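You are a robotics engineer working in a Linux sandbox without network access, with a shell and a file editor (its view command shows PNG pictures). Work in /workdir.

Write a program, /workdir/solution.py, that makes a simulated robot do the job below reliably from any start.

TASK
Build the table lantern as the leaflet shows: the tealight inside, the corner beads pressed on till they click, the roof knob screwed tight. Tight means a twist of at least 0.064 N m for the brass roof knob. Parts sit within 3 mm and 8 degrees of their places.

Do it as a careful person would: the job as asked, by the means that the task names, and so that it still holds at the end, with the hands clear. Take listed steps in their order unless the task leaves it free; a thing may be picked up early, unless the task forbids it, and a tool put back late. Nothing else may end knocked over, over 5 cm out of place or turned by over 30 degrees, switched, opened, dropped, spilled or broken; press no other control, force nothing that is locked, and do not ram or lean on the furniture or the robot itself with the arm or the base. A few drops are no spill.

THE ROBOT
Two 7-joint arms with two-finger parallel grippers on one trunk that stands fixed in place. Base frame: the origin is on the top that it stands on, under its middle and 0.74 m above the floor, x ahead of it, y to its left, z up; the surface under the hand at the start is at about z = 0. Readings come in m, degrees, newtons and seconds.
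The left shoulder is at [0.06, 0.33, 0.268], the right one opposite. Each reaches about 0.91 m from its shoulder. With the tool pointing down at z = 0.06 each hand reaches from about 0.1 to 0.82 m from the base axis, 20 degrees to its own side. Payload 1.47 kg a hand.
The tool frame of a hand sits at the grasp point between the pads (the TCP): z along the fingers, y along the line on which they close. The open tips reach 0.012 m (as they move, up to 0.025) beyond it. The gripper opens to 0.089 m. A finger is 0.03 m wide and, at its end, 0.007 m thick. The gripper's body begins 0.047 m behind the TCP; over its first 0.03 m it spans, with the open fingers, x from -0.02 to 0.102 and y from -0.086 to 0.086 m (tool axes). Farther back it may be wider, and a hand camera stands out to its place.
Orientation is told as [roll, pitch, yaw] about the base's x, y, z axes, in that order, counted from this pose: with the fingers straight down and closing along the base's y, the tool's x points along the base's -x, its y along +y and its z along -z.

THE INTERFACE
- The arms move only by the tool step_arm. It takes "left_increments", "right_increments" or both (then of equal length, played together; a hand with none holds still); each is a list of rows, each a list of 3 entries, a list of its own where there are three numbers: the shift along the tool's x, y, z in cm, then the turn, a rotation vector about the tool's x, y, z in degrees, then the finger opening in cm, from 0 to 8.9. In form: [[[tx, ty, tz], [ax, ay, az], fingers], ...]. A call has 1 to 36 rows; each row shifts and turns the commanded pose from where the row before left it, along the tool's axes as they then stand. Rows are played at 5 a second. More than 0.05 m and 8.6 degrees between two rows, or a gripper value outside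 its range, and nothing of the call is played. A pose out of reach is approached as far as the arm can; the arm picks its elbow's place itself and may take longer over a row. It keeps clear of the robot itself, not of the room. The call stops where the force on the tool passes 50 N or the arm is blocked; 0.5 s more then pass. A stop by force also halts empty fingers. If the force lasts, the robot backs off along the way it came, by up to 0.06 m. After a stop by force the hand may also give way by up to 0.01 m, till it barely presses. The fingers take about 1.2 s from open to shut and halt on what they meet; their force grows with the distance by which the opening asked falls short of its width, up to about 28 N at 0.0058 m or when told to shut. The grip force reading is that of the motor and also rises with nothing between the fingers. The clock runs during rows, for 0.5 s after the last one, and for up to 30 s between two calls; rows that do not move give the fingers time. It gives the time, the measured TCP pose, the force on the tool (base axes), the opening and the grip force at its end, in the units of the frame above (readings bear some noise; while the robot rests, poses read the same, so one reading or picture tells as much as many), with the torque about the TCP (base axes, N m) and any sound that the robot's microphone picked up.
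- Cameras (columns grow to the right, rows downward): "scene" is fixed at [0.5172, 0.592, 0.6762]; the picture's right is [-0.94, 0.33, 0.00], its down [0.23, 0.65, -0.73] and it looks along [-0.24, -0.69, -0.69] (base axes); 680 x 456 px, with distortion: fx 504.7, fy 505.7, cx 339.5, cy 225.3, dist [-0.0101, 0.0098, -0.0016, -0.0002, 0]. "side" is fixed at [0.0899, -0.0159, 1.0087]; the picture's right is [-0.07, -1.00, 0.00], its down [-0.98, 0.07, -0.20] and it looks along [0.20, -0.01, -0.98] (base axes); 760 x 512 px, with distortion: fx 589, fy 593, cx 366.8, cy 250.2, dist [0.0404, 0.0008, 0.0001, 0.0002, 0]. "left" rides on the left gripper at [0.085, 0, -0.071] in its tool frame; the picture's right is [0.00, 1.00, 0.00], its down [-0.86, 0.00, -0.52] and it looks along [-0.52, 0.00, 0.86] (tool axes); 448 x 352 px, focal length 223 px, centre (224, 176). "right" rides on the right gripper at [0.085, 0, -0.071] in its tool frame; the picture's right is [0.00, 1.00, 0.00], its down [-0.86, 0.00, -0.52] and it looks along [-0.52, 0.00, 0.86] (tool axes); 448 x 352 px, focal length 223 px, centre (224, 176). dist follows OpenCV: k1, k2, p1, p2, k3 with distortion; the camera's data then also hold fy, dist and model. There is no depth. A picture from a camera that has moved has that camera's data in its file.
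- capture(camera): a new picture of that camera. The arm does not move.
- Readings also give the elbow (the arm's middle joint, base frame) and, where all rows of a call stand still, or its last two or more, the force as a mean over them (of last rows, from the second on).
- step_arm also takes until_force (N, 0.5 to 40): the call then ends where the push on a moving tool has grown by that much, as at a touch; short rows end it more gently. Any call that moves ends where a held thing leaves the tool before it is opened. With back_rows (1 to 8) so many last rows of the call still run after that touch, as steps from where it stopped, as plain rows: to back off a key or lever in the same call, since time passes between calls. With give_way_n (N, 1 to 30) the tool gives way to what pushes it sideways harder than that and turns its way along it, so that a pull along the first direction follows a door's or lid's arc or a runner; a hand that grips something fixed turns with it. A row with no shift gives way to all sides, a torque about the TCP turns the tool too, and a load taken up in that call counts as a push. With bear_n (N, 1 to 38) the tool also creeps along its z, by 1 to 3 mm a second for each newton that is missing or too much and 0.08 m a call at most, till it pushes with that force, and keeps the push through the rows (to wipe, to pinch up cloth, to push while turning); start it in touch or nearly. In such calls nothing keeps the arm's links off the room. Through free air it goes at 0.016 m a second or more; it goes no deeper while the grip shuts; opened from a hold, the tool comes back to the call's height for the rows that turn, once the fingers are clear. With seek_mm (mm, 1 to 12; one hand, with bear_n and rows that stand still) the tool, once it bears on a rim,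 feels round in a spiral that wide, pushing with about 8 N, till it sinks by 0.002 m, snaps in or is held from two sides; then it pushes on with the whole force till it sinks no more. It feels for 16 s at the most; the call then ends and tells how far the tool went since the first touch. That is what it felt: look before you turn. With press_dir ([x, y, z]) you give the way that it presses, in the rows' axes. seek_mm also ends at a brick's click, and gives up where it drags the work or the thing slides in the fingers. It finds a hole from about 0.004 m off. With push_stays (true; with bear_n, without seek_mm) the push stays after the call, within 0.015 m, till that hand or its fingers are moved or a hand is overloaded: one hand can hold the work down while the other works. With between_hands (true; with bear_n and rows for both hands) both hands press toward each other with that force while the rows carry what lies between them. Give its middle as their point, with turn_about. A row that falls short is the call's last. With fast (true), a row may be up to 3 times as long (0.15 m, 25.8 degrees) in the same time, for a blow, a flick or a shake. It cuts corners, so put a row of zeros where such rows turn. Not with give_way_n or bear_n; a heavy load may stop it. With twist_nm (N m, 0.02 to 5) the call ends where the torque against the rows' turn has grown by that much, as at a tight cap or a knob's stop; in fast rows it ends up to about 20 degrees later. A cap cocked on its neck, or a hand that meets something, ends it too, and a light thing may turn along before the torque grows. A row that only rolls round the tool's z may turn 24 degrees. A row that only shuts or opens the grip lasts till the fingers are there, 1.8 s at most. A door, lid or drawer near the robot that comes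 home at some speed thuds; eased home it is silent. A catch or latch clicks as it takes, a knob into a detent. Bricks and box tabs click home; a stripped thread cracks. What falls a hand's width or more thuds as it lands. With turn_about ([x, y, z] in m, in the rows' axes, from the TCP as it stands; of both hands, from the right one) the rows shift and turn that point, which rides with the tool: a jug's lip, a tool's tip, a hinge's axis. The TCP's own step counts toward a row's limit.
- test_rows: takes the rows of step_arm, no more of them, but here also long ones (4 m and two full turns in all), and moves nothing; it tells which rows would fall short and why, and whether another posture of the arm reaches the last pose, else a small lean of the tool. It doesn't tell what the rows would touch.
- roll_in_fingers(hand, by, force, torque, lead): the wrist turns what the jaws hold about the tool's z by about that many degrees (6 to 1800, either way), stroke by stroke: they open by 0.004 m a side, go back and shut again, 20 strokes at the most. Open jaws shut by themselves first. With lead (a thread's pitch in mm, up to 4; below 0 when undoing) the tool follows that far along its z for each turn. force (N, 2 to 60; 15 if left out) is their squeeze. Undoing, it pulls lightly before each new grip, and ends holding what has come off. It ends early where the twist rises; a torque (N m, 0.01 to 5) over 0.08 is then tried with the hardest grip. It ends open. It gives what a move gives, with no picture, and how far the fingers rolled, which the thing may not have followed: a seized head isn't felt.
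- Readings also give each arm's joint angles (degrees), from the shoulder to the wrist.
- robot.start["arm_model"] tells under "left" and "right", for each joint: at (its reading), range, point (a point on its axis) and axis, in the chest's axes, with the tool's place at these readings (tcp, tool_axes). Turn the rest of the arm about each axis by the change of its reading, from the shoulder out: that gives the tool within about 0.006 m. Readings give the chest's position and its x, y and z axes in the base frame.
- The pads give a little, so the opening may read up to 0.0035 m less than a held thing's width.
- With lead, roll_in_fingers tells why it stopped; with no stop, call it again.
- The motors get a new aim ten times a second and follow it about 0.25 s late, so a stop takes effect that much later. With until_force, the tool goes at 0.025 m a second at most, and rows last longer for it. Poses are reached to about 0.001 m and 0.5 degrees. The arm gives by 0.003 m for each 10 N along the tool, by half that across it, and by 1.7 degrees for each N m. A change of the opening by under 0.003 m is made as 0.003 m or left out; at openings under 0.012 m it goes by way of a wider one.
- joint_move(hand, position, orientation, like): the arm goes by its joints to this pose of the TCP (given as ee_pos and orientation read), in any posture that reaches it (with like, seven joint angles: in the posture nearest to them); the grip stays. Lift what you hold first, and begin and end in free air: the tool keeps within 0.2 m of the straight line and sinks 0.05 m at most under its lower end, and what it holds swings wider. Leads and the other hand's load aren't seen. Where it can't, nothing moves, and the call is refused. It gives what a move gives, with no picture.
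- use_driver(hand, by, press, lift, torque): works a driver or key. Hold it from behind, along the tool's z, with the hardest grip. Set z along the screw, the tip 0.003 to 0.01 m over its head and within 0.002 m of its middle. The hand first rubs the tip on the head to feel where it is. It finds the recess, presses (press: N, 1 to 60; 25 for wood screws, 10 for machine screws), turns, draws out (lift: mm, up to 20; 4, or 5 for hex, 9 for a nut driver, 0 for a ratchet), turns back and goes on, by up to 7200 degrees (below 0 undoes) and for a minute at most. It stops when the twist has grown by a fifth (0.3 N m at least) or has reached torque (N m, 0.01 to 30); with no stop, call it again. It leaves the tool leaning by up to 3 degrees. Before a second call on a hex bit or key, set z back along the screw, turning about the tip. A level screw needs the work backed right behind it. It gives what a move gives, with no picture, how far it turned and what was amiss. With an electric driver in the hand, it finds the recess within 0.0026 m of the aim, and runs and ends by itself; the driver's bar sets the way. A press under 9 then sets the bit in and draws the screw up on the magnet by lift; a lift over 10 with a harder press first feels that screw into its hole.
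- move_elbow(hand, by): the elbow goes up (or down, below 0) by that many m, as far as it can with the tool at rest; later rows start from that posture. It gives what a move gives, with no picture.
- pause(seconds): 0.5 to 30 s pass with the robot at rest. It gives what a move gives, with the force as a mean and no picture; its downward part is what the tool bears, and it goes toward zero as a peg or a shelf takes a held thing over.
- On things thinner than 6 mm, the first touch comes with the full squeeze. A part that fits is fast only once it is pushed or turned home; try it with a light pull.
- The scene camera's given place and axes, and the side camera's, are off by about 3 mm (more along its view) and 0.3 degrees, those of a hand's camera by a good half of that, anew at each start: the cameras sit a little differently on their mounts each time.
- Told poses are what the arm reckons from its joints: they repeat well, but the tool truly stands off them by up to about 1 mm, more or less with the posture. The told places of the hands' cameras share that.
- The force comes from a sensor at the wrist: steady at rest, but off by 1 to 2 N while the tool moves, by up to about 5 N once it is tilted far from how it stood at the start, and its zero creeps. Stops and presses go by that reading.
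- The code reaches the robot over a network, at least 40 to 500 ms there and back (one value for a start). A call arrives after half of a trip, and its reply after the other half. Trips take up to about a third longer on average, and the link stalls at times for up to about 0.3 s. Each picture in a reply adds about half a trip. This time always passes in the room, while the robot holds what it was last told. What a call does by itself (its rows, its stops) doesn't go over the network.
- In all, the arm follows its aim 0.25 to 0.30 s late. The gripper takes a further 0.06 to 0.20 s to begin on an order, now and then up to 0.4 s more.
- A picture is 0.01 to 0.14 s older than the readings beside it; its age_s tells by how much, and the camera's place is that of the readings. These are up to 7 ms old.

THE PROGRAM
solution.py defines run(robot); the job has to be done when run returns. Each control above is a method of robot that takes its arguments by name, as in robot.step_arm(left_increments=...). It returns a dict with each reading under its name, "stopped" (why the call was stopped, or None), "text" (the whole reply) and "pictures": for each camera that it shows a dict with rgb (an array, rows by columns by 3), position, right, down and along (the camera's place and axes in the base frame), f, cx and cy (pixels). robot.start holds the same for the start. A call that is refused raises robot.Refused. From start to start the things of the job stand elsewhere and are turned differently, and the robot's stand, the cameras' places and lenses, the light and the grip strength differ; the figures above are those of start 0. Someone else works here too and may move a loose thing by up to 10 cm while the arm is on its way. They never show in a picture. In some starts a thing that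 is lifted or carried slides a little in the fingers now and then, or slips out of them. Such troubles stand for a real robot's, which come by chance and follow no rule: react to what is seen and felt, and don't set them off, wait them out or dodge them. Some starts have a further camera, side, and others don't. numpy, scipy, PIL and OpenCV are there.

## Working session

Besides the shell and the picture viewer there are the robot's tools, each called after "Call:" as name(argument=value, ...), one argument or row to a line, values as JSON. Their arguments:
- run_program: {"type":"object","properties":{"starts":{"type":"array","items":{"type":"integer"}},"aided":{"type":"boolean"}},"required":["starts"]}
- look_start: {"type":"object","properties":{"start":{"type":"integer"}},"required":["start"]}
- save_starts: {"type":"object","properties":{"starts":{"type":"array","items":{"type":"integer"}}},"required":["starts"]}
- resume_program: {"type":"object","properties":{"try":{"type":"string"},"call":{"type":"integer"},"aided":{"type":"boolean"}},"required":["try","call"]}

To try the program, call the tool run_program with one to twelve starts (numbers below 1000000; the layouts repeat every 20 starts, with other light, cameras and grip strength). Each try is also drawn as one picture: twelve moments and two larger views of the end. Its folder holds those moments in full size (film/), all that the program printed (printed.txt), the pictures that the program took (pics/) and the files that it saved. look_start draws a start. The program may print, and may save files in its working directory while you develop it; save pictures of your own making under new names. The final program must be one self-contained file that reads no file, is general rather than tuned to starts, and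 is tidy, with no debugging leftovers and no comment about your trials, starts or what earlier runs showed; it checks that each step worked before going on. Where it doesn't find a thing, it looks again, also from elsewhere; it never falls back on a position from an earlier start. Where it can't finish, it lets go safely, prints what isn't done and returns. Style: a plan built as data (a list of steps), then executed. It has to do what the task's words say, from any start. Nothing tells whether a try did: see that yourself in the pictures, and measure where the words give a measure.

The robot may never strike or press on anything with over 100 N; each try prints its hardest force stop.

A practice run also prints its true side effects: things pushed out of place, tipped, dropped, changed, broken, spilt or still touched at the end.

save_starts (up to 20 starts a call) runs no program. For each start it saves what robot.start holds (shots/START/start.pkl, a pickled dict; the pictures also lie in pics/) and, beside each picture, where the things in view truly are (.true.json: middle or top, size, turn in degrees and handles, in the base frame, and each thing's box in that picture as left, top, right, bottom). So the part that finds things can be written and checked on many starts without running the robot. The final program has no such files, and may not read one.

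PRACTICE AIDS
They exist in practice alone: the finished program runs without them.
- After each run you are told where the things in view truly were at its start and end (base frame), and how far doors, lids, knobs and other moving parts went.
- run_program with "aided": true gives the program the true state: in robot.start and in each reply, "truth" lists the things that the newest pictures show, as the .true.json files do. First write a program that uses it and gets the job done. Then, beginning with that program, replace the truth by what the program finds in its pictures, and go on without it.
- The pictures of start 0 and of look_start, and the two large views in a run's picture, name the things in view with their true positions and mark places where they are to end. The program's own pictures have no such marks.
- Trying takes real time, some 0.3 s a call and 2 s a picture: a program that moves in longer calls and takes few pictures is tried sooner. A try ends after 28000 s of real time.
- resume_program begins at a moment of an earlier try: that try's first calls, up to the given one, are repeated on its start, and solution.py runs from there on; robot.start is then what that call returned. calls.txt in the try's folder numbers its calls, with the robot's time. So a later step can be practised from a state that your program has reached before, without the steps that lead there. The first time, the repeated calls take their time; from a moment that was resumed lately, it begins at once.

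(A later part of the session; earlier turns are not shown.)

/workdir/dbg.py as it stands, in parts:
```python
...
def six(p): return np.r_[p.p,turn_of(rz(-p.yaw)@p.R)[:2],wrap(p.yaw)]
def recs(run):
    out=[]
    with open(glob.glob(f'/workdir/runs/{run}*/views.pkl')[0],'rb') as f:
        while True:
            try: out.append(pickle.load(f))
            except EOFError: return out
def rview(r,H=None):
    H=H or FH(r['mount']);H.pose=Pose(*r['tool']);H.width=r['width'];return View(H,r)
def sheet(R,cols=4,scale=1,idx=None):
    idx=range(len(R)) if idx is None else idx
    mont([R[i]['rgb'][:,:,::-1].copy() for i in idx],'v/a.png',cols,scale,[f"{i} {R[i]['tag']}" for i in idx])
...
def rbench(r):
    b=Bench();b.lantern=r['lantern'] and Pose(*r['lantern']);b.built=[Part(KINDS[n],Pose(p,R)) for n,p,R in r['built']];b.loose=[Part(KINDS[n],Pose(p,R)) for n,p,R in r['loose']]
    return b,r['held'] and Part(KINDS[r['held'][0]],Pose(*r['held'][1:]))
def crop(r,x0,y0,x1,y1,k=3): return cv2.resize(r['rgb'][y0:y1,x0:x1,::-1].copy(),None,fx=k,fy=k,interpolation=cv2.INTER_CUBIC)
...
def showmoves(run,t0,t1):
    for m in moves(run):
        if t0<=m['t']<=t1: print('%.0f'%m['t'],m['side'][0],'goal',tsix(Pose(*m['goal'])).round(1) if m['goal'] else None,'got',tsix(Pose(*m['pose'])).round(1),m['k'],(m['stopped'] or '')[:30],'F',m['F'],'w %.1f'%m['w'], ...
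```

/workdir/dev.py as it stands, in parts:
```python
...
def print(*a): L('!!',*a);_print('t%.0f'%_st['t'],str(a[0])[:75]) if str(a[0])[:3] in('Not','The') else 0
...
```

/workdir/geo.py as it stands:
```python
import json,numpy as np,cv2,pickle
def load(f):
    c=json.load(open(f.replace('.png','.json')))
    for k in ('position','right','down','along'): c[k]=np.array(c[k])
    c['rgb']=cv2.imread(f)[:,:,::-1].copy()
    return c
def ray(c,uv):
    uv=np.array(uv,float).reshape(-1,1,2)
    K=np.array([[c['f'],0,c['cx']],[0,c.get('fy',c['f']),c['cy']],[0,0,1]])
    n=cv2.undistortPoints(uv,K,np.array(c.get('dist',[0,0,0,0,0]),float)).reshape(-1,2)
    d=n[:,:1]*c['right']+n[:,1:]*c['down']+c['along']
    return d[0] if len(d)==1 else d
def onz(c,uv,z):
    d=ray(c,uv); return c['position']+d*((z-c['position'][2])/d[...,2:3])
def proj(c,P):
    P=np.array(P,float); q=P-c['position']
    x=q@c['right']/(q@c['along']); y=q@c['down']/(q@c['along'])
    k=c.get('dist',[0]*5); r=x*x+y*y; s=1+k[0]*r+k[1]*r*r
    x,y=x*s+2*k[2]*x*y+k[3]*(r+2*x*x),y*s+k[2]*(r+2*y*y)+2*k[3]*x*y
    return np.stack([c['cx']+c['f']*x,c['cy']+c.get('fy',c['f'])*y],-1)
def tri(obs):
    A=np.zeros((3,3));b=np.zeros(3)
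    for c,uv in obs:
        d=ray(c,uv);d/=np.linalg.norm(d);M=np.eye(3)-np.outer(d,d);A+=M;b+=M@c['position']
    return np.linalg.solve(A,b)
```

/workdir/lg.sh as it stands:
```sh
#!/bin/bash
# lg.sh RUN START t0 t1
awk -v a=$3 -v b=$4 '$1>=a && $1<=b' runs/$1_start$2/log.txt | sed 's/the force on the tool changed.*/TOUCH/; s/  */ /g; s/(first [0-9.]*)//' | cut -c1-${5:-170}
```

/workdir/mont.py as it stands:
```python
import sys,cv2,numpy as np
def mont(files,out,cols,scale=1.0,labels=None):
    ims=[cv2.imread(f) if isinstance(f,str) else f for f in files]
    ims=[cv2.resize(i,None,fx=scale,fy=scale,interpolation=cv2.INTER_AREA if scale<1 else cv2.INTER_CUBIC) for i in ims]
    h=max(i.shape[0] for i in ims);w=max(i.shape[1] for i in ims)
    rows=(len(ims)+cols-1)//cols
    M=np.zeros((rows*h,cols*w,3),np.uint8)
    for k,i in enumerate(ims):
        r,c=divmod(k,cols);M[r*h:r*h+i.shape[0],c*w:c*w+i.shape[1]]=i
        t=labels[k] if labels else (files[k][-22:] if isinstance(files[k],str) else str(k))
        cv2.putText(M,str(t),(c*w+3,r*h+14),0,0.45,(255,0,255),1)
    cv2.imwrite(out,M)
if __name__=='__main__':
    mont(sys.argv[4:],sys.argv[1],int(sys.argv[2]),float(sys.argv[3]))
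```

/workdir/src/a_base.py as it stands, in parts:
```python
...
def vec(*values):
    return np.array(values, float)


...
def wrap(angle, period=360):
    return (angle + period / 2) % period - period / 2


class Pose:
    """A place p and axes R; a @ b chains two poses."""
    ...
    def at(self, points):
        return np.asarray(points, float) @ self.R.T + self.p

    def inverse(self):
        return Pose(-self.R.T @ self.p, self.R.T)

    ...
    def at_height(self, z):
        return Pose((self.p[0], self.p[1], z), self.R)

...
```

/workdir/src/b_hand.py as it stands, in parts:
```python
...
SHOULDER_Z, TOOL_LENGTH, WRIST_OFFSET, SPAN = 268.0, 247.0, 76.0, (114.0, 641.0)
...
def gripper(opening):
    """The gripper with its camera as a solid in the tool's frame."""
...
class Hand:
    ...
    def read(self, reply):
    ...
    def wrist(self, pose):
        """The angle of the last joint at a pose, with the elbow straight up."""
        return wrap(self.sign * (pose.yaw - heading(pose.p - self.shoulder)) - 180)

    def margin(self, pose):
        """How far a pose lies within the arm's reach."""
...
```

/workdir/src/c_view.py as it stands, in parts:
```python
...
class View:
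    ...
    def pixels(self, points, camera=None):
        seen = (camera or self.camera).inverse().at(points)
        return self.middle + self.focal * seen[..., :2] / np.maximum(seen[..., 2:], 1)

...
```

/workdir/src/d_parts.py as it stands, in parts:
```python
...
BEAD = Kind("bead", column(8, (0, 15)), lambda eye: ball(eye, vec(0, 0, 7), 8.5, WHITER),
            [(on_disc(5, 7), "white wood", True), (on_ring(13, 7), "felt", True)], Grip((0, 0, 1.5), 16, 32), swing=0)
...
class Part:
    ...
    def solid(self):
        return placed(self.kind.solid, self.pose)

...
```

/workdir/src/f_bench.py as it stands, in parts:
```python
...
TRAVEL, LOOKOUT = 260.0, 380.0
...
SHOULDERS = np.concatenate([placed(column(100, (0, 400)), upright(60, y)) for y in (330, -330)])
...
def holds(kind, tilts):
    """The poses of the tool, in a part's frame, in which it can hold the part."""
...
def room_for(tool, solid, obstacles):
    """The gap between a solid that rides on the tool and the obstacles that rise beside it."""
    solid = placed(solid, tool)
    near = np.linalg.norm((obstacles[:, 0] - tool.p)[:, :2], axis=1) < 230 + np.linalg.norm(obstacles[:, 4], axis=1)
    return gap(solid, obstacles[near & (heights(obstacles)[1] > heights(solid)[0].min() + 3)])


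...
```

View /workdir/runs/027_start43/film.png

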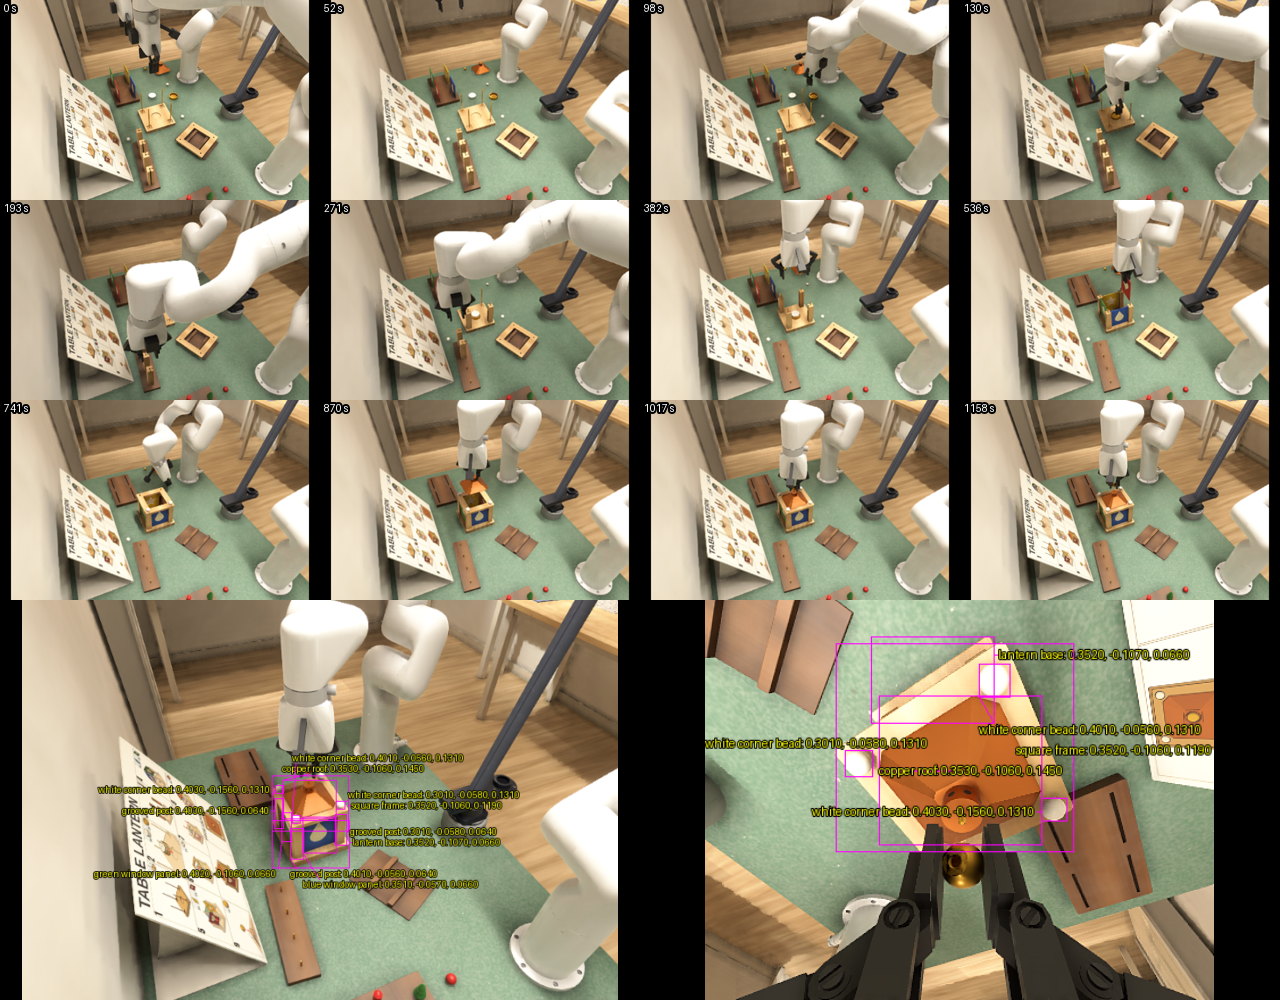

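```bash
cd /workdir && cat > t.py <<'E'
exec(open('dbg.py').read())
R=recs('027_start43')
ims=[]
for i in (93,94,95,96,97,98,99,101):
    r=R[i];v=rview(r)
    P={93:(264,-493,8),94:(264,-493,8)}.get(i,(285,-459,8))
    if i>=99: P=(Pose(*r['tool'])@Pose(*r['held'][1:])).at((0,0,8))
    x,y=v.pixels(vec(*P)).astype(int)
    ims.append(crop(r,x-32,y-32,x+32,y+32,5))
mont(ims,'v/a.png',4,1,[str(i) for i in (93,94,95,96,97,98,99,101)])
showmoves('027_start43',897,905)
showmoves('027_start43',562,570)
E
python t.py
```

```text
898 r goal [ 264.3 -493.    27.     0.     0.   120. ] got [ 263.8 -493.1   26.2    0.     0.   120.1] {'until_force': 4.0}  F [0.5, -0.3, 0.5] w 35.6 q [-43 -12   5 171   3  21  19] [  56. -320.  566.]
900 r goal None got [ 263.8 -493.1   26.3    0.     0.   120.1] {'grip': 0}  F [0.4, -0.4, 0.6] w 19.6 q [-43 -12   5 171   3  21  19] [  56. -320.  565.]
902 r goal [ 264.2 -493.1   51.7    0.     0.   120. ] got [ 264.1 -493.    51.6   -0.1   -0.   120.1] {'until_force': 20} stopped in row 1 (right hand): F [0.4, -0.1, 0.4] w 0.0 q [-42 -19   5 171   3  29  19] [  28. -295.  562.]
903 r goal None got [ 264.1 -493.    51.5    0.     0.   120.1] {'grip': 14.0}  F [0.3, -0.1, 0.4] w 14.1 q [-42 -19   5 171   3  29  19] [  28. -295.  562.]
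563 r goal [ 214.2  127.2   40.4    0.     0.  -153.3] got [ 214.1  126.4   40.1    0.     0.  -153.3] {'until_force': 4.0}  F [0.3, -0.1, 0.3] w 44.0 q [ 46  22  25 126 -16  36  56] [ 149. -204.  522.]
565 r goal None got [ 214.2  126.4   40.3    0.     0.  -153.3] {'grip': 0}  F [0.2, -0.4, 0.7] w 24.0 q [ 46  22  25 126 -16  36  56] [ 149. -204.  522.]
567 r goal [ 214.2  127.    65.3    0.     0.  -153.3] got [ 214.5  126.5   65.6    0.     0.1 -153.3] {'until_force': 20}  F [0.1, -0.1, 0.0] w 18.0 q [ 45  18  26 125 -13  39  54] [ 140. -216.  531.]
567 r goal [ 214.3  126.9  260.     0.     0.  -153.3] got [ 214.5  126.3   65.3    0.     0.  -153.3] {} stopped in row 1 (right hand): F [0.2, -0.2, 0.0] w 0.0 q [ 45  18  26 125 -13  39  54] [ 140. -216.  531.]
568 r goal None got [ 214.5  126.4   65.3    0.     0.  -153.3] {'grip': 14.0}  F [0.1, -0.1, 0.0] w 14.1 q [ 45  18  26 125 -13  39  54] [ 140. -216.  531.]
```

View /workdir/v/a.png

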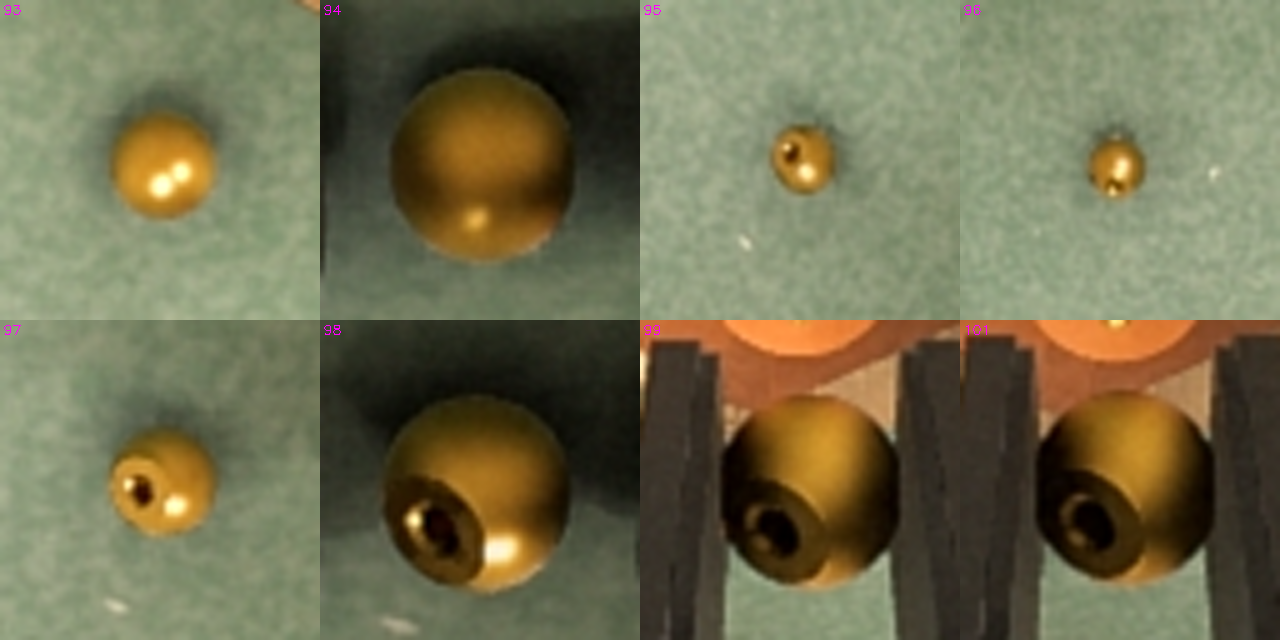

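```bash
cd /workdir && echo 44; ./lg.sh 027 44 60 125 | head -24; ./lg.sh 027 44 760 775; echo 48;  ./lg.sh 027 48 500 530; ./lg.sh 027 48 875 930; echo 51; ./lg.sh 027 51 145 200; ./lg.sh 027 51 800 930 | grep -v look
```

```text
44
 66 look 6 r [ 252. -304. 177.] yaw -127 tilt 0 q7 -59/-45 elb 447 w 88.9
 72 look 7 r [ 253. -304. 260.] yaw 143 tilt 0 q7 8/45 elb 404 w 88.9
 81 look 8 r [ 253. -305. 177.] yaw 53 tilt 0 q7 91/135 elb 346 w 88.9
 81 lantern [ 252.64 -304.13 0. 0. 0. 4.76] share 0.32  [ 0.46 -1.36 -0.06 0.11 0.01 -0. ] FAIL
 81 !! dish into the base: the base is not where it was
 94 look 9 r [ 278. -300. 308.] yaw -113 tilt 0 q7 -59/-60 elb 487 w 88.9
 101 look 10 r [ 278. -300. 308.] yaw 128 tilt 0 q7 36/60 elb 463 w 88.9
 101 find base [[297.0, -278.0, 3.0]]
 101 == dish into the base
 110 look 11 r [ 297. -278. 260.] yaw -33 tilt 0 q7 -122/-135 elb 495 w 88.9
 118 look 12 r [ 296. -278. 178.] yaw -123 tilt 0 q7 -48/-45 elb 509 w 88.9
 124 look 13 r [ 297. -278. 260.] yaw 147 tilt 0 q7 26/45 elb 483 w 88.9
 767 bear 12 [ 255. -328.9 163.1] yaw -176.3 twist 0.02 [-0.2, 0.7, 11.5]
 770 text heard: snap
 770 bear 20 [ 254.9 -329. 161.7] yaw -176.4 twist 0.03 [-2.2, 0.3, 20.9]
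 771 bear 1 [ 252. -328.6 162.2] yaw -176.2 twist 0.03 [1.2, -0.4, 2.9]
 772 == bead 4 pressed on till it clicks
 772 !! bead 4 pressed on till it clicks: the bead is out of reach
 772 !! Not done: bead 4 pressed on till it clicks; roof onto the frame; knob screwed tight; hands clear
 772 real 1008 s
48
 501 lower 95.8 off [0.35 0.46] F [0.1, 0.8, -0.4] () stop
 504 look 50 r [ 440. -193. 234.] yaw 89 tilt 7 q7 113/111 elb 565 w 2.9
 504 held [-0.33 -0.14 3.24 -0.06 3.9 -0.03] share 0.78  
 504 lantern [ 391.62 -197.32 0.23 0.01 -0.1 -5.26] share 0.91  
 506 look 51 r [ 442. -203. 237.] yaw 85 tilt 3 q7 112/114 elb 565 w 2.9
 506 held [-0.15 0.12 2.83 -0.16 1.9 0.14] share 0.78  
 506 lantern [ 391.41 -197.36 0.14 -0.03 -0.06 -5.22] share 0.93  
 506 host shift [-0.1 0.15 -0. ] 0.8863636363636364
 509 !! green panel between its posts: stopped in row 1 (right hand): TOUCH
 511 == green panel between its posts
 513 look 52 r [ 441. -204. 240.] yaw 84 tilt 1 q7 111/114 elb 564 w 2.9
 513 held [-0.02 -0.22 0.63 0.09 1.69 -0.05] share 0.79  
 513 lantern [ 391.65 -197.43 0.18 0.02 -0.04 -5.3 ] share 0.93  
 513 host shift [-0.03 0.08 -0. ] 0.9084967320261438
 518 lower 93.0 off [0.56 0.32] F [0.3, 0.3, -0.8] () stop
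 519 lower 92.1 off [0.96 0.32] F [0.3, 0.0, -0.8] (8.0,) stop
 522 look 53 r [ 441. -204. 240.] yaw 84 tilt 1 q7 109/114 elb 564 w 2.9
 522 held [ 0.05 0.11 0.45 -0.01 3.9 0.13] share 0.74  
 522 lantern [ 391.9 -199.01 0.21 -0.04 -0.02 -6.76] share 0.92  
 524 look 54 r [ 442. -208. 240.] yaw 83 tilt 5 q7 106/115 elb 564 w 2.9
 524 held [ 0.01 -0.02 0.15 -0.07 0.01 -0.05] share 0.78  
 524 lantern [ 391.93 -199.07 0.05 0.01 -0.06 -6.75] share 0.96  
 524 host shift [-0.09 0.05 0.01] 0.95
 882 bear 12 [ 339.3 -245.1 163.3] yaw -7.0 twist 0.0 [-1.4, 1.3, 11.3]
 885 text heard: snap
 885 bear 20 [ 339.1 -244.9 162.1] yaw -7.0 twist 0.0 [-1.8, 1.9, 19.6]
 886 bear 1 [ 338. -242.1 162.5] yaw -6.9 twist 0.0 [-0.4, -1.7, 2.9]
 888 == bead 4 pressed on till it clicks
 898 !! bead 4 pressed on till it clicks: the arm fell short
 901 == bead 4 pressed on till it clicks
 916 look 87 r [ 497. -202. 132.] yaw -180 tilt 30 q7 7/16 elb 506 w 31.9
 916 part bead [-2.32 1.02 0. ] share 0.96  
 920 !! bead 4 pressed on till it clicks: stopped in row 1 (right hand): TOUCH
 928 == bead 4 pressed on till it clicks
 928 !! bead 4 pressed on till it clicks: the bead is out of reach
 928 !! Not done: bead 4 pressed on till it clicks; roof onto the frame; knob screwed tight; hands clear
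 928 real 1196 s
51
 147 look 15 r [ 332. -288. 130.] yaw -30 tilt 0 q7 -96/-141 elb 408 w 61.9
 147 part dish [-1.69 0.35 0. ] share 0.80  
 153 look 16 r [ 331. -288. 29.] yaw -30 tilt 0 q7 -90/-141 elb 416 w 61.9
 153 part dish [ 0.66 -0.47 0. ] share 0.97  
 160 text heard: thud | stopped in row 5 (right hand): the held thing left the tool; the commanded pose is now the measured one
 160 !! dish into the base: stopped in row 5 (right hand): the held thing left the tool; the commanded pose is now the measured one
 168 look 17 r [ 332. -287. 308.] yaw -111 tilt 0 q7 -32/-60 elb 489 w 88.8
 174 look 18 r [ 332. -288. 308.] yaw 129 tilt 0 q7 68/60 elb 523 w 88.8
 174 find dish [[326.0, -291.0, 0.0]]
 174 == dish into the base
 184 look 19 r [ 326. -292. 130.] yaw 60 tilt 0 q7 126/128 elb 541 w 61.9
 184 part dish [0.48 1.64 0. ] share 0.80  
 191 look 20 r [ 326. -290. 29.] yaw 60 tilt 0 q7 126/129 elb 566 w 61.9
 191 part dish [0.33 0.32 0. ] share 1.00  
 800 part bead [-0.12 0.05 0. ] share 0.64  
 813 held [0.01 0.08 5.36 0. 0. 0. ] share 0.48  
 813 lantern [163.62 11.42 0.45 0.04 -0.02 -7.14] share 0.98  
 814 held [ 0.01 0.14 4.22 -0. -0. 0. ] share 0.52  
 814 lantern [163.7 11.59 0.58 0.03 -0. -7.11] share 0.98  
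 816 held [ 0.02 0.14 1.52 0. -0. 0. ] share 0.54  
 816 lantern [163.86 11.56 0.57 0.04 -0.01 -7.07] share 0.97  
 816 host shift [0. 0. 0.] 0.9716981132075472
 819 lower -3.5 off [0.16 0.25] F [0.1, -0.3, 0.0] () free
 821 text heard: thud
 823 lantern [163.91 11.41 0.71 0.03 -0.03 -7.1 ] share 0.96  
 828 !! bead 3 pressed on till it clicks: the bead is not where it was
 846 find bead []
 862 LOW ELBOW right [-100.8 -573.1 326.2]
 865 do move_elbow [ 142. -640. 381.1] w 88.5
 878 find bead [[59.0, -49.0, 0.0]]
 878 == bead 3 pressed on till it clicks
 889 part bead [1.46 1.5 0. ] share 1.00  
 895 part bead [ 0.17 -0.17 0. ] share 1.00  
 908 held [-0.02 -0.04 0.96 -0. -0. 0. ] share 0.85  
 908 lantern [163.99 10.8 0.24 -0.13 -0.03 -7.18] share 0.84  
 908 host shift [0. 0. 0.] 0.8369565217391305
 912 lower -0.2 off [ 0.17 -0.08] F [-0.4, -0.8, -0.4] () stop
 916 lantern [163.62 10.53 0.52 -0.13 0.01 -7.02] share 0.84  
 923 text heard: snap
 923 bear 12 [108.2 -33. 161.6] yaw 52.8 twist 0.01 [-0.6, -0.3, 10.0]
 925 bear 1 [107.6 -31.7 161.9] yaw 52.8 twist 0.02 [0.3, -1.3, 1.7]
 926 == bead 4 pressed on till it clicks
 926 !! bead 4 pressed on till it clicks: the bead is out of reach
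 926 !! Not done: bead 4 pressed on till it clicks; roof onto the frame; knob screwed tight; hands clear
 926 real 1155 s
```

```bash
cd /workdir && cat > t.py <<'E'
exec(open('dbg.py').read())
R=recs('027_start51')
idx=[i for i,r in enumerate(R) if 785<=r['t']<=830]
print([(i,round(R[i]['t'])) for i in idx])
sheet(R,4,1,idx)
showmoves('027_start51',795,828)
E
python t.py | cut -c1-220
```

```text
[(81, 794), (82, 800), (83, 813), (84, 814), (85, 816), (86, 823), (87, 823)]
795 r goal [459.3 -43.5 126.5   0.    0.  120. ] got [458.9 -44.  125.9   0.4   0.5 120.2] {'grip': None}  F [-0.1, -0.6, 0.1] w 31.9 q [ 52  12 -17 120   4  49  93] [ 140. -252.  544.]
800 r goal [459.3 -43.5  26.5   0.    0.  120. ] got [458.8 -43.7  26.1   0.2   0.1 119.9] {'until_force': 4.0}  F [-0.3, -0.4, -0.1] w 31.9 q [ 53  24 -17 124  12  34  87] [ 173. -207.  515.]
802 r goal None got [458.5 -44.   26.1   0.2   0.1 119.8] {'grip': 0}  F [0.1, -0.4, 0.1] w 16.0 q [ 53  24 -17 124  12  34  87] [ 172. -208.  515.]
804 r goal [459.1 -43.6  51.4   0.    0.  120. ] got [458.7 -43.5  51.7   0.1   0.1 119.8] {'until_force': 20}  F [-0.1, -0.2, 0.2] w 16.0 q [ 54  21 -18 123  10  38  89] [ 162. -219.  525.]
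806 r goal [459.  -43.6 260.    0.    0.  120. ] got [459.5 -43.  259.7   0.2   0.2 119.8] {}  F [-0.2, -0.5, 0.1] w 15.7 q [ 54   4 -19 108   1  69  95] [ 113. -285.  557.]
809 r goal [108.1 -32.5 260.    0.2   0.1 172.4] got [107.8 -32.1 260.5   0.5   0.1 172.5] {'grip': None}  F [0.3, -0.5, -0.3] w 15.7 q [ 80 -34   1 142   0  73  88] [  37. -450.  539.]
813 r goal [108.1 -32.5 180.5   0.2   0.1 172.4] got [108.7 -32.6 181.2   0.4   0.2 172.3] {'grip': None, 'until_force': 6.0}  F [0.1, -0.6, 0.0] w 15.7 q [ 78 -30   2 153   1  58  87] [  37. -431.  547.]
814 r goal [107.7 -32.8 185.9   0.2   0.1 172.4] got [107.2 -32.5 186.1   0.4   0.2 172.3] {'grip': None}  F [0.1, -0.3, -0.1] w 15.7 q [ 80 -31   1 152   0  59  88] [  40. -434.  546.]
816 r goal [107.9 -32.5 190.2   0.2   0.1 172.4] got [108.4 -32.3 190.7   0.4   0.1 172.3] {'grip': None}  F [0.3, -0.6, 0.1] w 15.7 q [ 80 -31   1 152   0  60  88] [  40. -435.  546.]
818 r goal [108.  -32.5 174.7   0.2   0.1 172.4] got [108.4 -32.3 174.9   0.4   0.1 172.3] {'until_force': 6.0}  F [0.0, -0.5, 0.1] w 15.7 q [ 80 -30   1 154   1  57  88] [  40. -428.  548.]
819 r goal [108.  -32.5 156.7   0.2   0.1 172.4] got [108.2 -32.2 157.2   0.5   0.1 172.3] {'until_force': 4.0, 'shift': 4.5}  F [0.1, -0.3, 0.0] w 15.7 q [ 79 -28   2 156   1  53  88] [  41. -419.  551.]
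821 r goal None got [108.2 -32.2 157.1   0.4   0.1 172.3] {'grip': 32}  F [-0.1, -0.2, 0.0] w 31.6 q [ 79 -28   2 156   1  53  88] [  41. -420.  551.]
823 r goal [108.1 -32.4 201.8   0.2   0.1 172.4] got [108.5 -32.5 201.8   0.4   0.1 172.3] {'until_force': 6.0}  F [0.3, -0.2, -0.1] w 31.6 q [ 79 -32   2 150   1  62  88] [  36. -438.  544.]
825 r goal [108.  -32.1 187.9   0.    0.  172.4] got [108.4 -32.1 188.3  -0.1  -0.3 172.3] {'grip': 0, 'until_force': 6.0}  F [0.1, -0.4, -0.2] w 0.0 q [ 78 -32   2 152   2  59  87] [  37. -436.  545.]
828 r goal [108.  -32.1 159.9   0.    0.  172.4] got [108.  -32.2 159.5   0.   -0.3 172.4] {'until_force': 4.0, 'shift': 4.5}  F [0.0, -0.4, 0.1] w 0.0 q [ 80 -29   1 156   1  53  88] [  42. -423.  550.]
```

View /workdir/v/a.png

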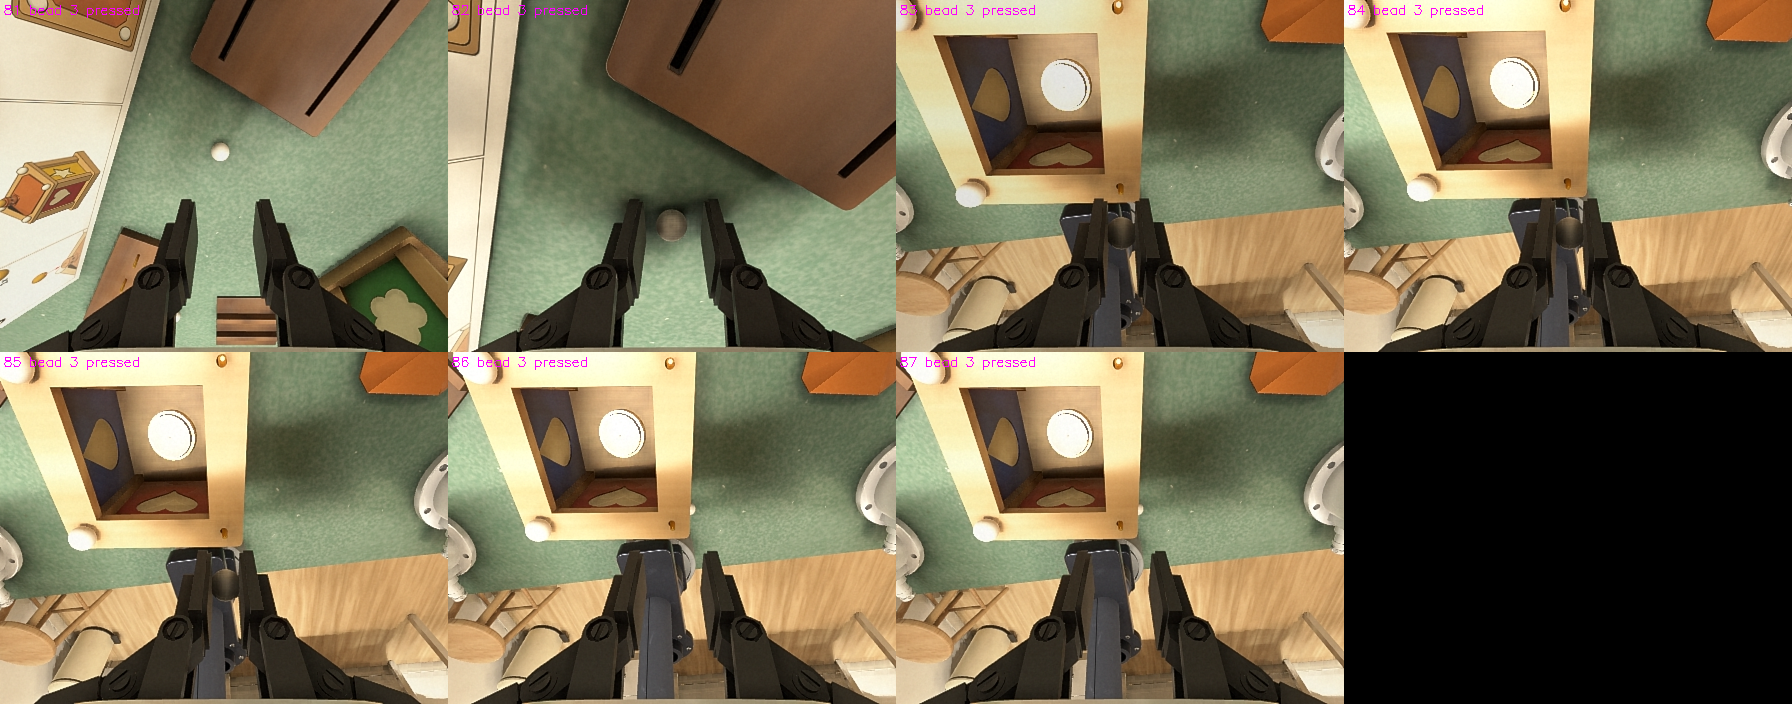

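```bash
cd /workdir && ./lg.sh 027 41 668 725 | head -14; ./lg.sh 027 41 885 925 | head; cat > t.py <<'E'
exec(open('dbg.py').read())
R=recs('027_start41')
idx=[i for i,r in enumerate(R) if 670<=r['t']<=935]
idx=[i for i in idx if R[i]['tool'][0][2]<40]
print([(i,round(R[i]['t'])) for i in idx])
mont([crop(R[i],174,175,274,275,3) for i in idx],'v/a.png',4,1,[str(i) for i in idx])
showmoves('027_start42',815,828);print()
showmoves('027_start42',880,889);print()
showmoves('027_start45',792,804);print()
showmoves('027_start48',888,921);print()
E
python t.py | cut -c1-250
```

```text
 676 look 75 r [272. -73. 130.] yaw 120 tilt 20 q7 54/110 elb 495 w 31.8
 676 part bead [-0.52 -1.45 0. ] share 0.89  
 682 look 76 r [272. -74. 30.] yaw 120 tilt 20 q7 42/110 elb 514 w 31.8
 682 part bead [0. 0. 0.] share 0.43  FAIL
 682 !! bead 3 pressed on till it clicks: the bead is not where it was
 700 look 77 r [272. -73. 308.] yaw -70 tilt 0 q7 -97/-60 elb 473 w 88.6
 706 do move_elbow [271.6 -73.1 307.7] w 88.6
 708 look 78 r [272. -73. 308.] yaw 171 tilt 0 q7 31/60 elb 506 w 88.6
 708 find bead [[272.0, -75.0, 0.0]]
 708 == bead 3 pressed on till it clicks
 717 look 79 r [272. -76. 131.] yaw 120 tilt 20 q7 51/110 elb 467 w 31.8
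 717 part bead [-0.23 0.96 0. ] share 0.93  
 723 look 80 r [272. -76. 30.] yaw 120 tilt 20 q7 41/110 elb 472 w 31.8
 723 part bead [0. 0. 0.] share 0.46  FAIL
 889 look 96 r [450. 13. 130.] yaw 150 tilt 20 q7 34/71 elb 478 w 31.8
 889 part bead [ 0.52 -2.2 0. ] share 0.96  
 894 look 97 r [450. 12. 31.] yaw 150 tilt 20 q7 28/71 elb 438 w 31.8
 894 part bead [0. 0. 0.] share 0.46  FAIL
 894 !! bead 4 pressed on till it clicks: the bead is not where it was
 911 look 98 r [449. 13. 308.] yaw -79 tilt 0 q7 -67/-60 elb 547 w 88.9
 917 look 99 r [449. 13. 308.] yaw 161 tilt 0 q7 45/60 elb 535 w 88.9
 917 find bead [[449.0, 13.0, 0.0]]
 917 == bead 4 pressed on till it clicks
[(76, 682), (80, 723), (84, 764), (88, 805), (92, 846), (97, 894), (101, 931)]
816 l goal None got [ 389.6  -59.9  163.3    0.6    0.4 -155.3] {'rest': 8, 'bear_n': 12, 'give_way_n': 2}  F [0.6, 0.9, 11.5] w 0.0 q [ 30  12  21 114  -6  54  79] [145. 260. 545.]
818 l goal None got [ 389.5  -59.7  162.     0.8    0.6 -155.2] {'rest': 8, 'bear_n': 20, 'give_way_n': 2}  F [0.2, 3.0, 20.5] w 0.0 q [ 30  12  21 115  -6  53  79] [144. 260. 545.]
820 l goal None got [ 387.8  -57.5  162.6    0.2    0.2 -155.3] {'rest': 3, 'bear_n': 1, 'give_way_n': 2}  F [2.8, -0.9, 2.0] w 0.0 q [ 30  12  21 115  -5  54  78] [143. 261. 545.]
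820 l goal [ 388.3  -58.1  192.7    0.4    0.2 -155.4] got [ 386.8  -56.5  190.3   -0.     0.1 -155.3] {}  F [1.1, 0.2, -0.9] w 0.0 q [ 29  10  22 112  -4  59  78] [135. 266. 549.]
822 l goal [ 387.5  -56.8  260.     0.4    0.2 -155.4] got [ 386.9  -56.9  260.3    0.     0.1 -155.2] {}  F [1.4, 0.1, -0.7] w 0.0 q [ 29   6  22 104  -3  70  76] [121. 274. 554.]
826 l goal [140. 640. 380.   0.   0. 160.] got [139.  638.6 383.7  -0.2  -0.4 160.2] {'grip': None}  F [1.1, 0.4, -0.9] w 0.0 q [-11 -45 -38 117 -27  99 -65] [-120.  328.  505.]
828 l goal None got [139.4 638.9 384.   -0.3  -0.1 160.2] {'grip': 14.0}  F [0.9, -0.1, -0.8] w 14.1 q [-11 -45 -38 117 -27  99 -65] [-120.  328.  505.]

881 l goal [139.9 640.1 380.3  -0.   -0.  160. ] got [139.7 640.2 381.   -0.3  -0.1 160.2] {}  F [1.4, 0.0, -0.4] w 14.1 q [-11 -45 -39 118 -27  99 -65] [-120.  328.  505.]
887 l goal [ 217.3 -215.9  260.     0.     0.   120. ] got [ 219.4 -215.3  254.3   -0.2   -0.5  120.4] {'grip': 36}  F [1.5, 0.1, 0.0] w 36.0 q [53 20 26 88 -9 74 20] [131. 199. 526.]
888 l goal None got [ 219.4 -215.   254.1   -0.1   -0.5  120.4] {'grip': 50.0}  F [1.4, 0.4, -0.3] w 50.1 q [53 20 26 88 -9 74 20] [131. 200. 526.]

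793 r goal [269.6  93.3 193.    0.2  -0.  -75.5] got [268.7  92.2 192.4  -0.   -0.1 -75.6] {}  F [0.5, 0.4, 0.3] w 0.0 q [ 28   3  37 120  -2  58 -39] [  97. -275.  558.]
796 r goal [269.1  92.8 260.    0.2  -0.  -75.5] got [269.1  92.1 259.1  -0.   -0.1 -75.7] {}  F [0.6, 0.8, 0.5] w 0.0 q [ 27  -1  36 113   0  68 -41] [  80. -285.  562.]
802 r goal [ 140. -640.  380.    0.    0. -160.] got [ 143.1 -639.6  384.3    0.    -0.6 -160.1] {'grip': None}  F [0.5, 0.5, 0.0] w 0.0 q [-30 -36 -30 118 -17  94 -76] [ -69. -286.  533.]

888 l goal [ 338.6 -242.9  192.8   -0.4   -0.2   -7. ] got [ 337.3 -241.8  188.7    0.1   -0.    -6.9] {}  F [-0.9, -0.4, -0.4] w 0.0 q [  63   35    2   75   -1   70 -122] [155. 142. 478.]
890 l goal [ 337.8 -242.4  260.    -0.3   -0.2   -7. ] got [ 336.7 -241.4  259.3    0.1   -0.    -6.9] {}  F [-0.6, -0.4, -0.1] w 0.0 q [  62   34    3   64   -2   82 -122] [155. 144. 480.]
898 l goal [140. 640. 380.   0.   0. 160.] got [141.8 638.9 386.8  -0.5  -0.1 159.8] {'grip': None}  F [-0.9, -0.5, -0.4] w 0.0 q [-13 -43 -37 117 -25  99 -66] [-113.  323.  510.]
900 l goal None got [140.  638.9 386.4  -0.5   0.  159.8] {'grip': 14.0}  F [-0.5, -0.2, -0.4] w 13.9 q [-13 -44 -37 117 -25  99 -67] [-114.  322.  509.]
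901 l goal [140.9 639.3 386.3  -0.1  -0.  160. ] got [140.1 638.8 386.3  -0.5  -0.1 159.8] {'until_force': 25}  F [-0.7, -0.3, -0.3] w 13.9 q [-13 -44 -37 117 -25  99 -67] [-114.  322.  509.]
903 l goal [140. 640. 380.   0.   0. 160.] got [139.5 639.4 380.7  -0.4  -0.1 159.8] {'grip': None, 'until_force': 6.0}  F [-0.7, -0.3, 0.2] w 13.9 q [-13 -44 -38 118 -26  98 -67] [-116.  321.  508.]
905 r goal [ 139.9 -640.2  380.2   -0.     0.  -160. ] got [ 139.8 -640.8  380.8   -0.2   -0.1 -160. ] {}  F [0.1, 0.0, -0.4] w 0.0 q [ -8 -46 -40 117 -28 100 -64] [-125. -338.  501.]
910 r goal [ 497.1 -202.   260.    -0.   -30.  -180. ] got [ 497.1 -203.7  260.7   -0.3  -30.1  179.9] {'grip': 32}  F [0.1, -0.2, -0.4] w 31.9 q [ 20  22  -9  82   9 106  10] [ 211. -285.  520.]
916 r goal [ 497.1 -202.   131.1   -0.   -30.  -180. ] got [ 496.6 -202.3  131.9   -0.3  -29.7 -179.9] {'grip': 32, 'until_force': 6.0}  F [-0.8, 0.0, 1.3] w 31.9 q [ 22  27 -11  97  11  86   7] [ 230. -272.  506.]
918 r goal [ 494.8 -201.   131.1   -0.   -30.  -180. ] got [ 494.9 -200.   131.6   -0.3  -30.1  179.9] {'grip': None}  F [0.0, -0.1, -0.2] w 31.9 q [ 22  27 -11  96  11  87   8] [ 230. -271.  505.]
920 r goal [ 494.8 -201.    31.1   -0.   -30.  -180. ] got [ 495.7 -200.3  128.7   -0.3  -30.  -180. ] {'until_force': 4.0} stopped in row 1 (right hand): F [0.3, 0.1, -0.5] w 31.9 q [ 22  27 -11  97  11  86   7] [ 231. -271.  505.]
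```

View /workdir/v/a.png

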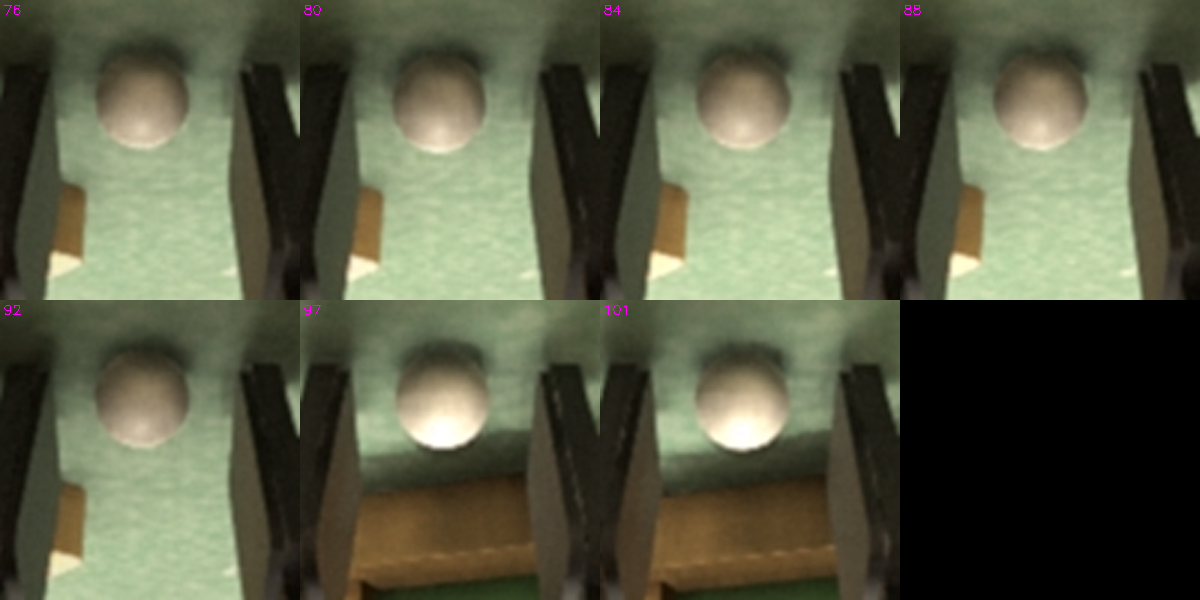

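```bash
cd /workdir && cat > t.py <<'E'
exec(open('dbg.py').read())
class FHand(Hand):
    def __init__(s,side):
        s.side=side;s.sign=1 if side=='left' else -1;s.shoulder=vec(60,330*s.sign,SHOULDER_Z);s.barred=[];s.joints=[0]*7
for run in ('027_start44','027_start48','027_start51'):
    R=recs(run);r=R[-1];b,held=rbench(r)
    print(run,six(b.lantern),[(p.kind.name,p.pose.p[:2].round().tolist()) for p in b.loose])
    part=[p for p in b.loose if p.kind is BEAD][0]
    print('in lantern frame',b.lantern.inverse().at(part.pose.p))
    obs=b.solid(without=part)
    out=[]
    for h in (FHand('right'),FHand('left')):
        for t in (0,-10,-20,-30,-35,15,30,40,50):
            for hold in holds(BEAD,(t,)):
                tool=part.pose@hold
                m=min(h.margin(tool),h.margin(tool.at_height(TRAVEL)))
                if m>0: out.append((round(room_for(tool,gripper(32),np.concatenate([obs,SHOULDERS])),1),h.side,t,round(wrap(tool.yaw)),round(m),round(h.wrist(tool))))
    print(sorted(out,reverse=True)[:8])
E
python t.py
```

```text
027_start44 [ 299.92 -275.8     0.12    0.04    0.01    3.5 ] [('leaflet', [543.0, -272.0]), ('post rack', [473.0, -83.0]), ('roof', [137.0, -506.0]), ('knob', [148.0, -614.0]), ('bead', [387.0, -272.0])]
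in lantern frame [87.08 -1.83 -0.1 ]
[(np.float64(6.5), 'right', 50, 0, 114, -170), (np.float64(2.4), 'right', 40, 0, 144, -170), (np.float64(0.2), 'right', 50, 30, 122, 161), (np.float64(0.2), 'right', -35, -180, 161, 10), (np.float64(-1.4), 'right', 50, -30, 150, -141), (np.float64(-2.1), 'right', -30, -180, 178, 10), (np.float64(-2.8), 'right', 40, 30, 150, 161), (np.float64(-4.0), 'right', 40, -30, 174, -141)]
027_start48 [ 394.2  -199.98    0.37   -0.13    0.07   -6.48] [('leaflet', [548.0, -241.0]), ('post rack', [474.0, 16.0]), ('roof', [161.0, -490.0]), ('knob', [208.0, -230.0]), ('bead', [492.0, -202.0])]
in lantern frame [96.94  8.96 -0.23]
[(np.float64(2.8), 'right', -30, -180, 78, 16), (np.float64(-4.2), 'right', 30, 0, 78, -164), (np.float64(-5.4), 'right', 30, -30, 110, -134), (np.float64(-5.6), 'right', 30, 30, 76, 167), (np.float64(-8.7), 'right', -10, 150, 170, 47), (np.float64(-9.2), 'right', 0, 0, 197, -163), (np.float64(-11.3), 'right', 40, -60, 154, -105), (np.float64(-11.9), 'right', -35, 150, 96, 46)]
027_start51 [163.99  10.8    0.24  -0.13  -0.03  -7.18] [('leaflet', [548.0, 5.0]), ('post rack', [476.0, 201.0]), ('roof', [217.0, -226.0]), ('knob', [340.0, 14.0]), ('bead', [59.0, -49.0])]
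in lantern frame [-96.39 -72.    -0.36]
[(np.float64(-3.3), 'left', 30, -90, 136, -180), (np.float64(-3.3), 'left', -30, 90, 136, 0), (np.float64(-7.0), 'left', -35, 90, 118, 0), (np.float64(-9.4), 'left', 40, -60, 120, -151), (np.float64(-10.3), 'right', -20, 90, 14, -180), (np.float64(-10.3), 'left', -20, 90, 175, 0), (np.float64(-12.1), 'left', 50, -120, 92, 151), (np.float64(-12.3), 'left', 50, -60, 92, -151)]
```

```bash
cd /workdir && python - <<'E'
import cv2,numpy as np
ims=[cv2.imread(f'runs/027_start{s}/film.png')[600:1000] for s in (44,48,51)]
cv2.imwrite('v/b.png',np.vstack(ims))
E
```

```text
(no output)
```

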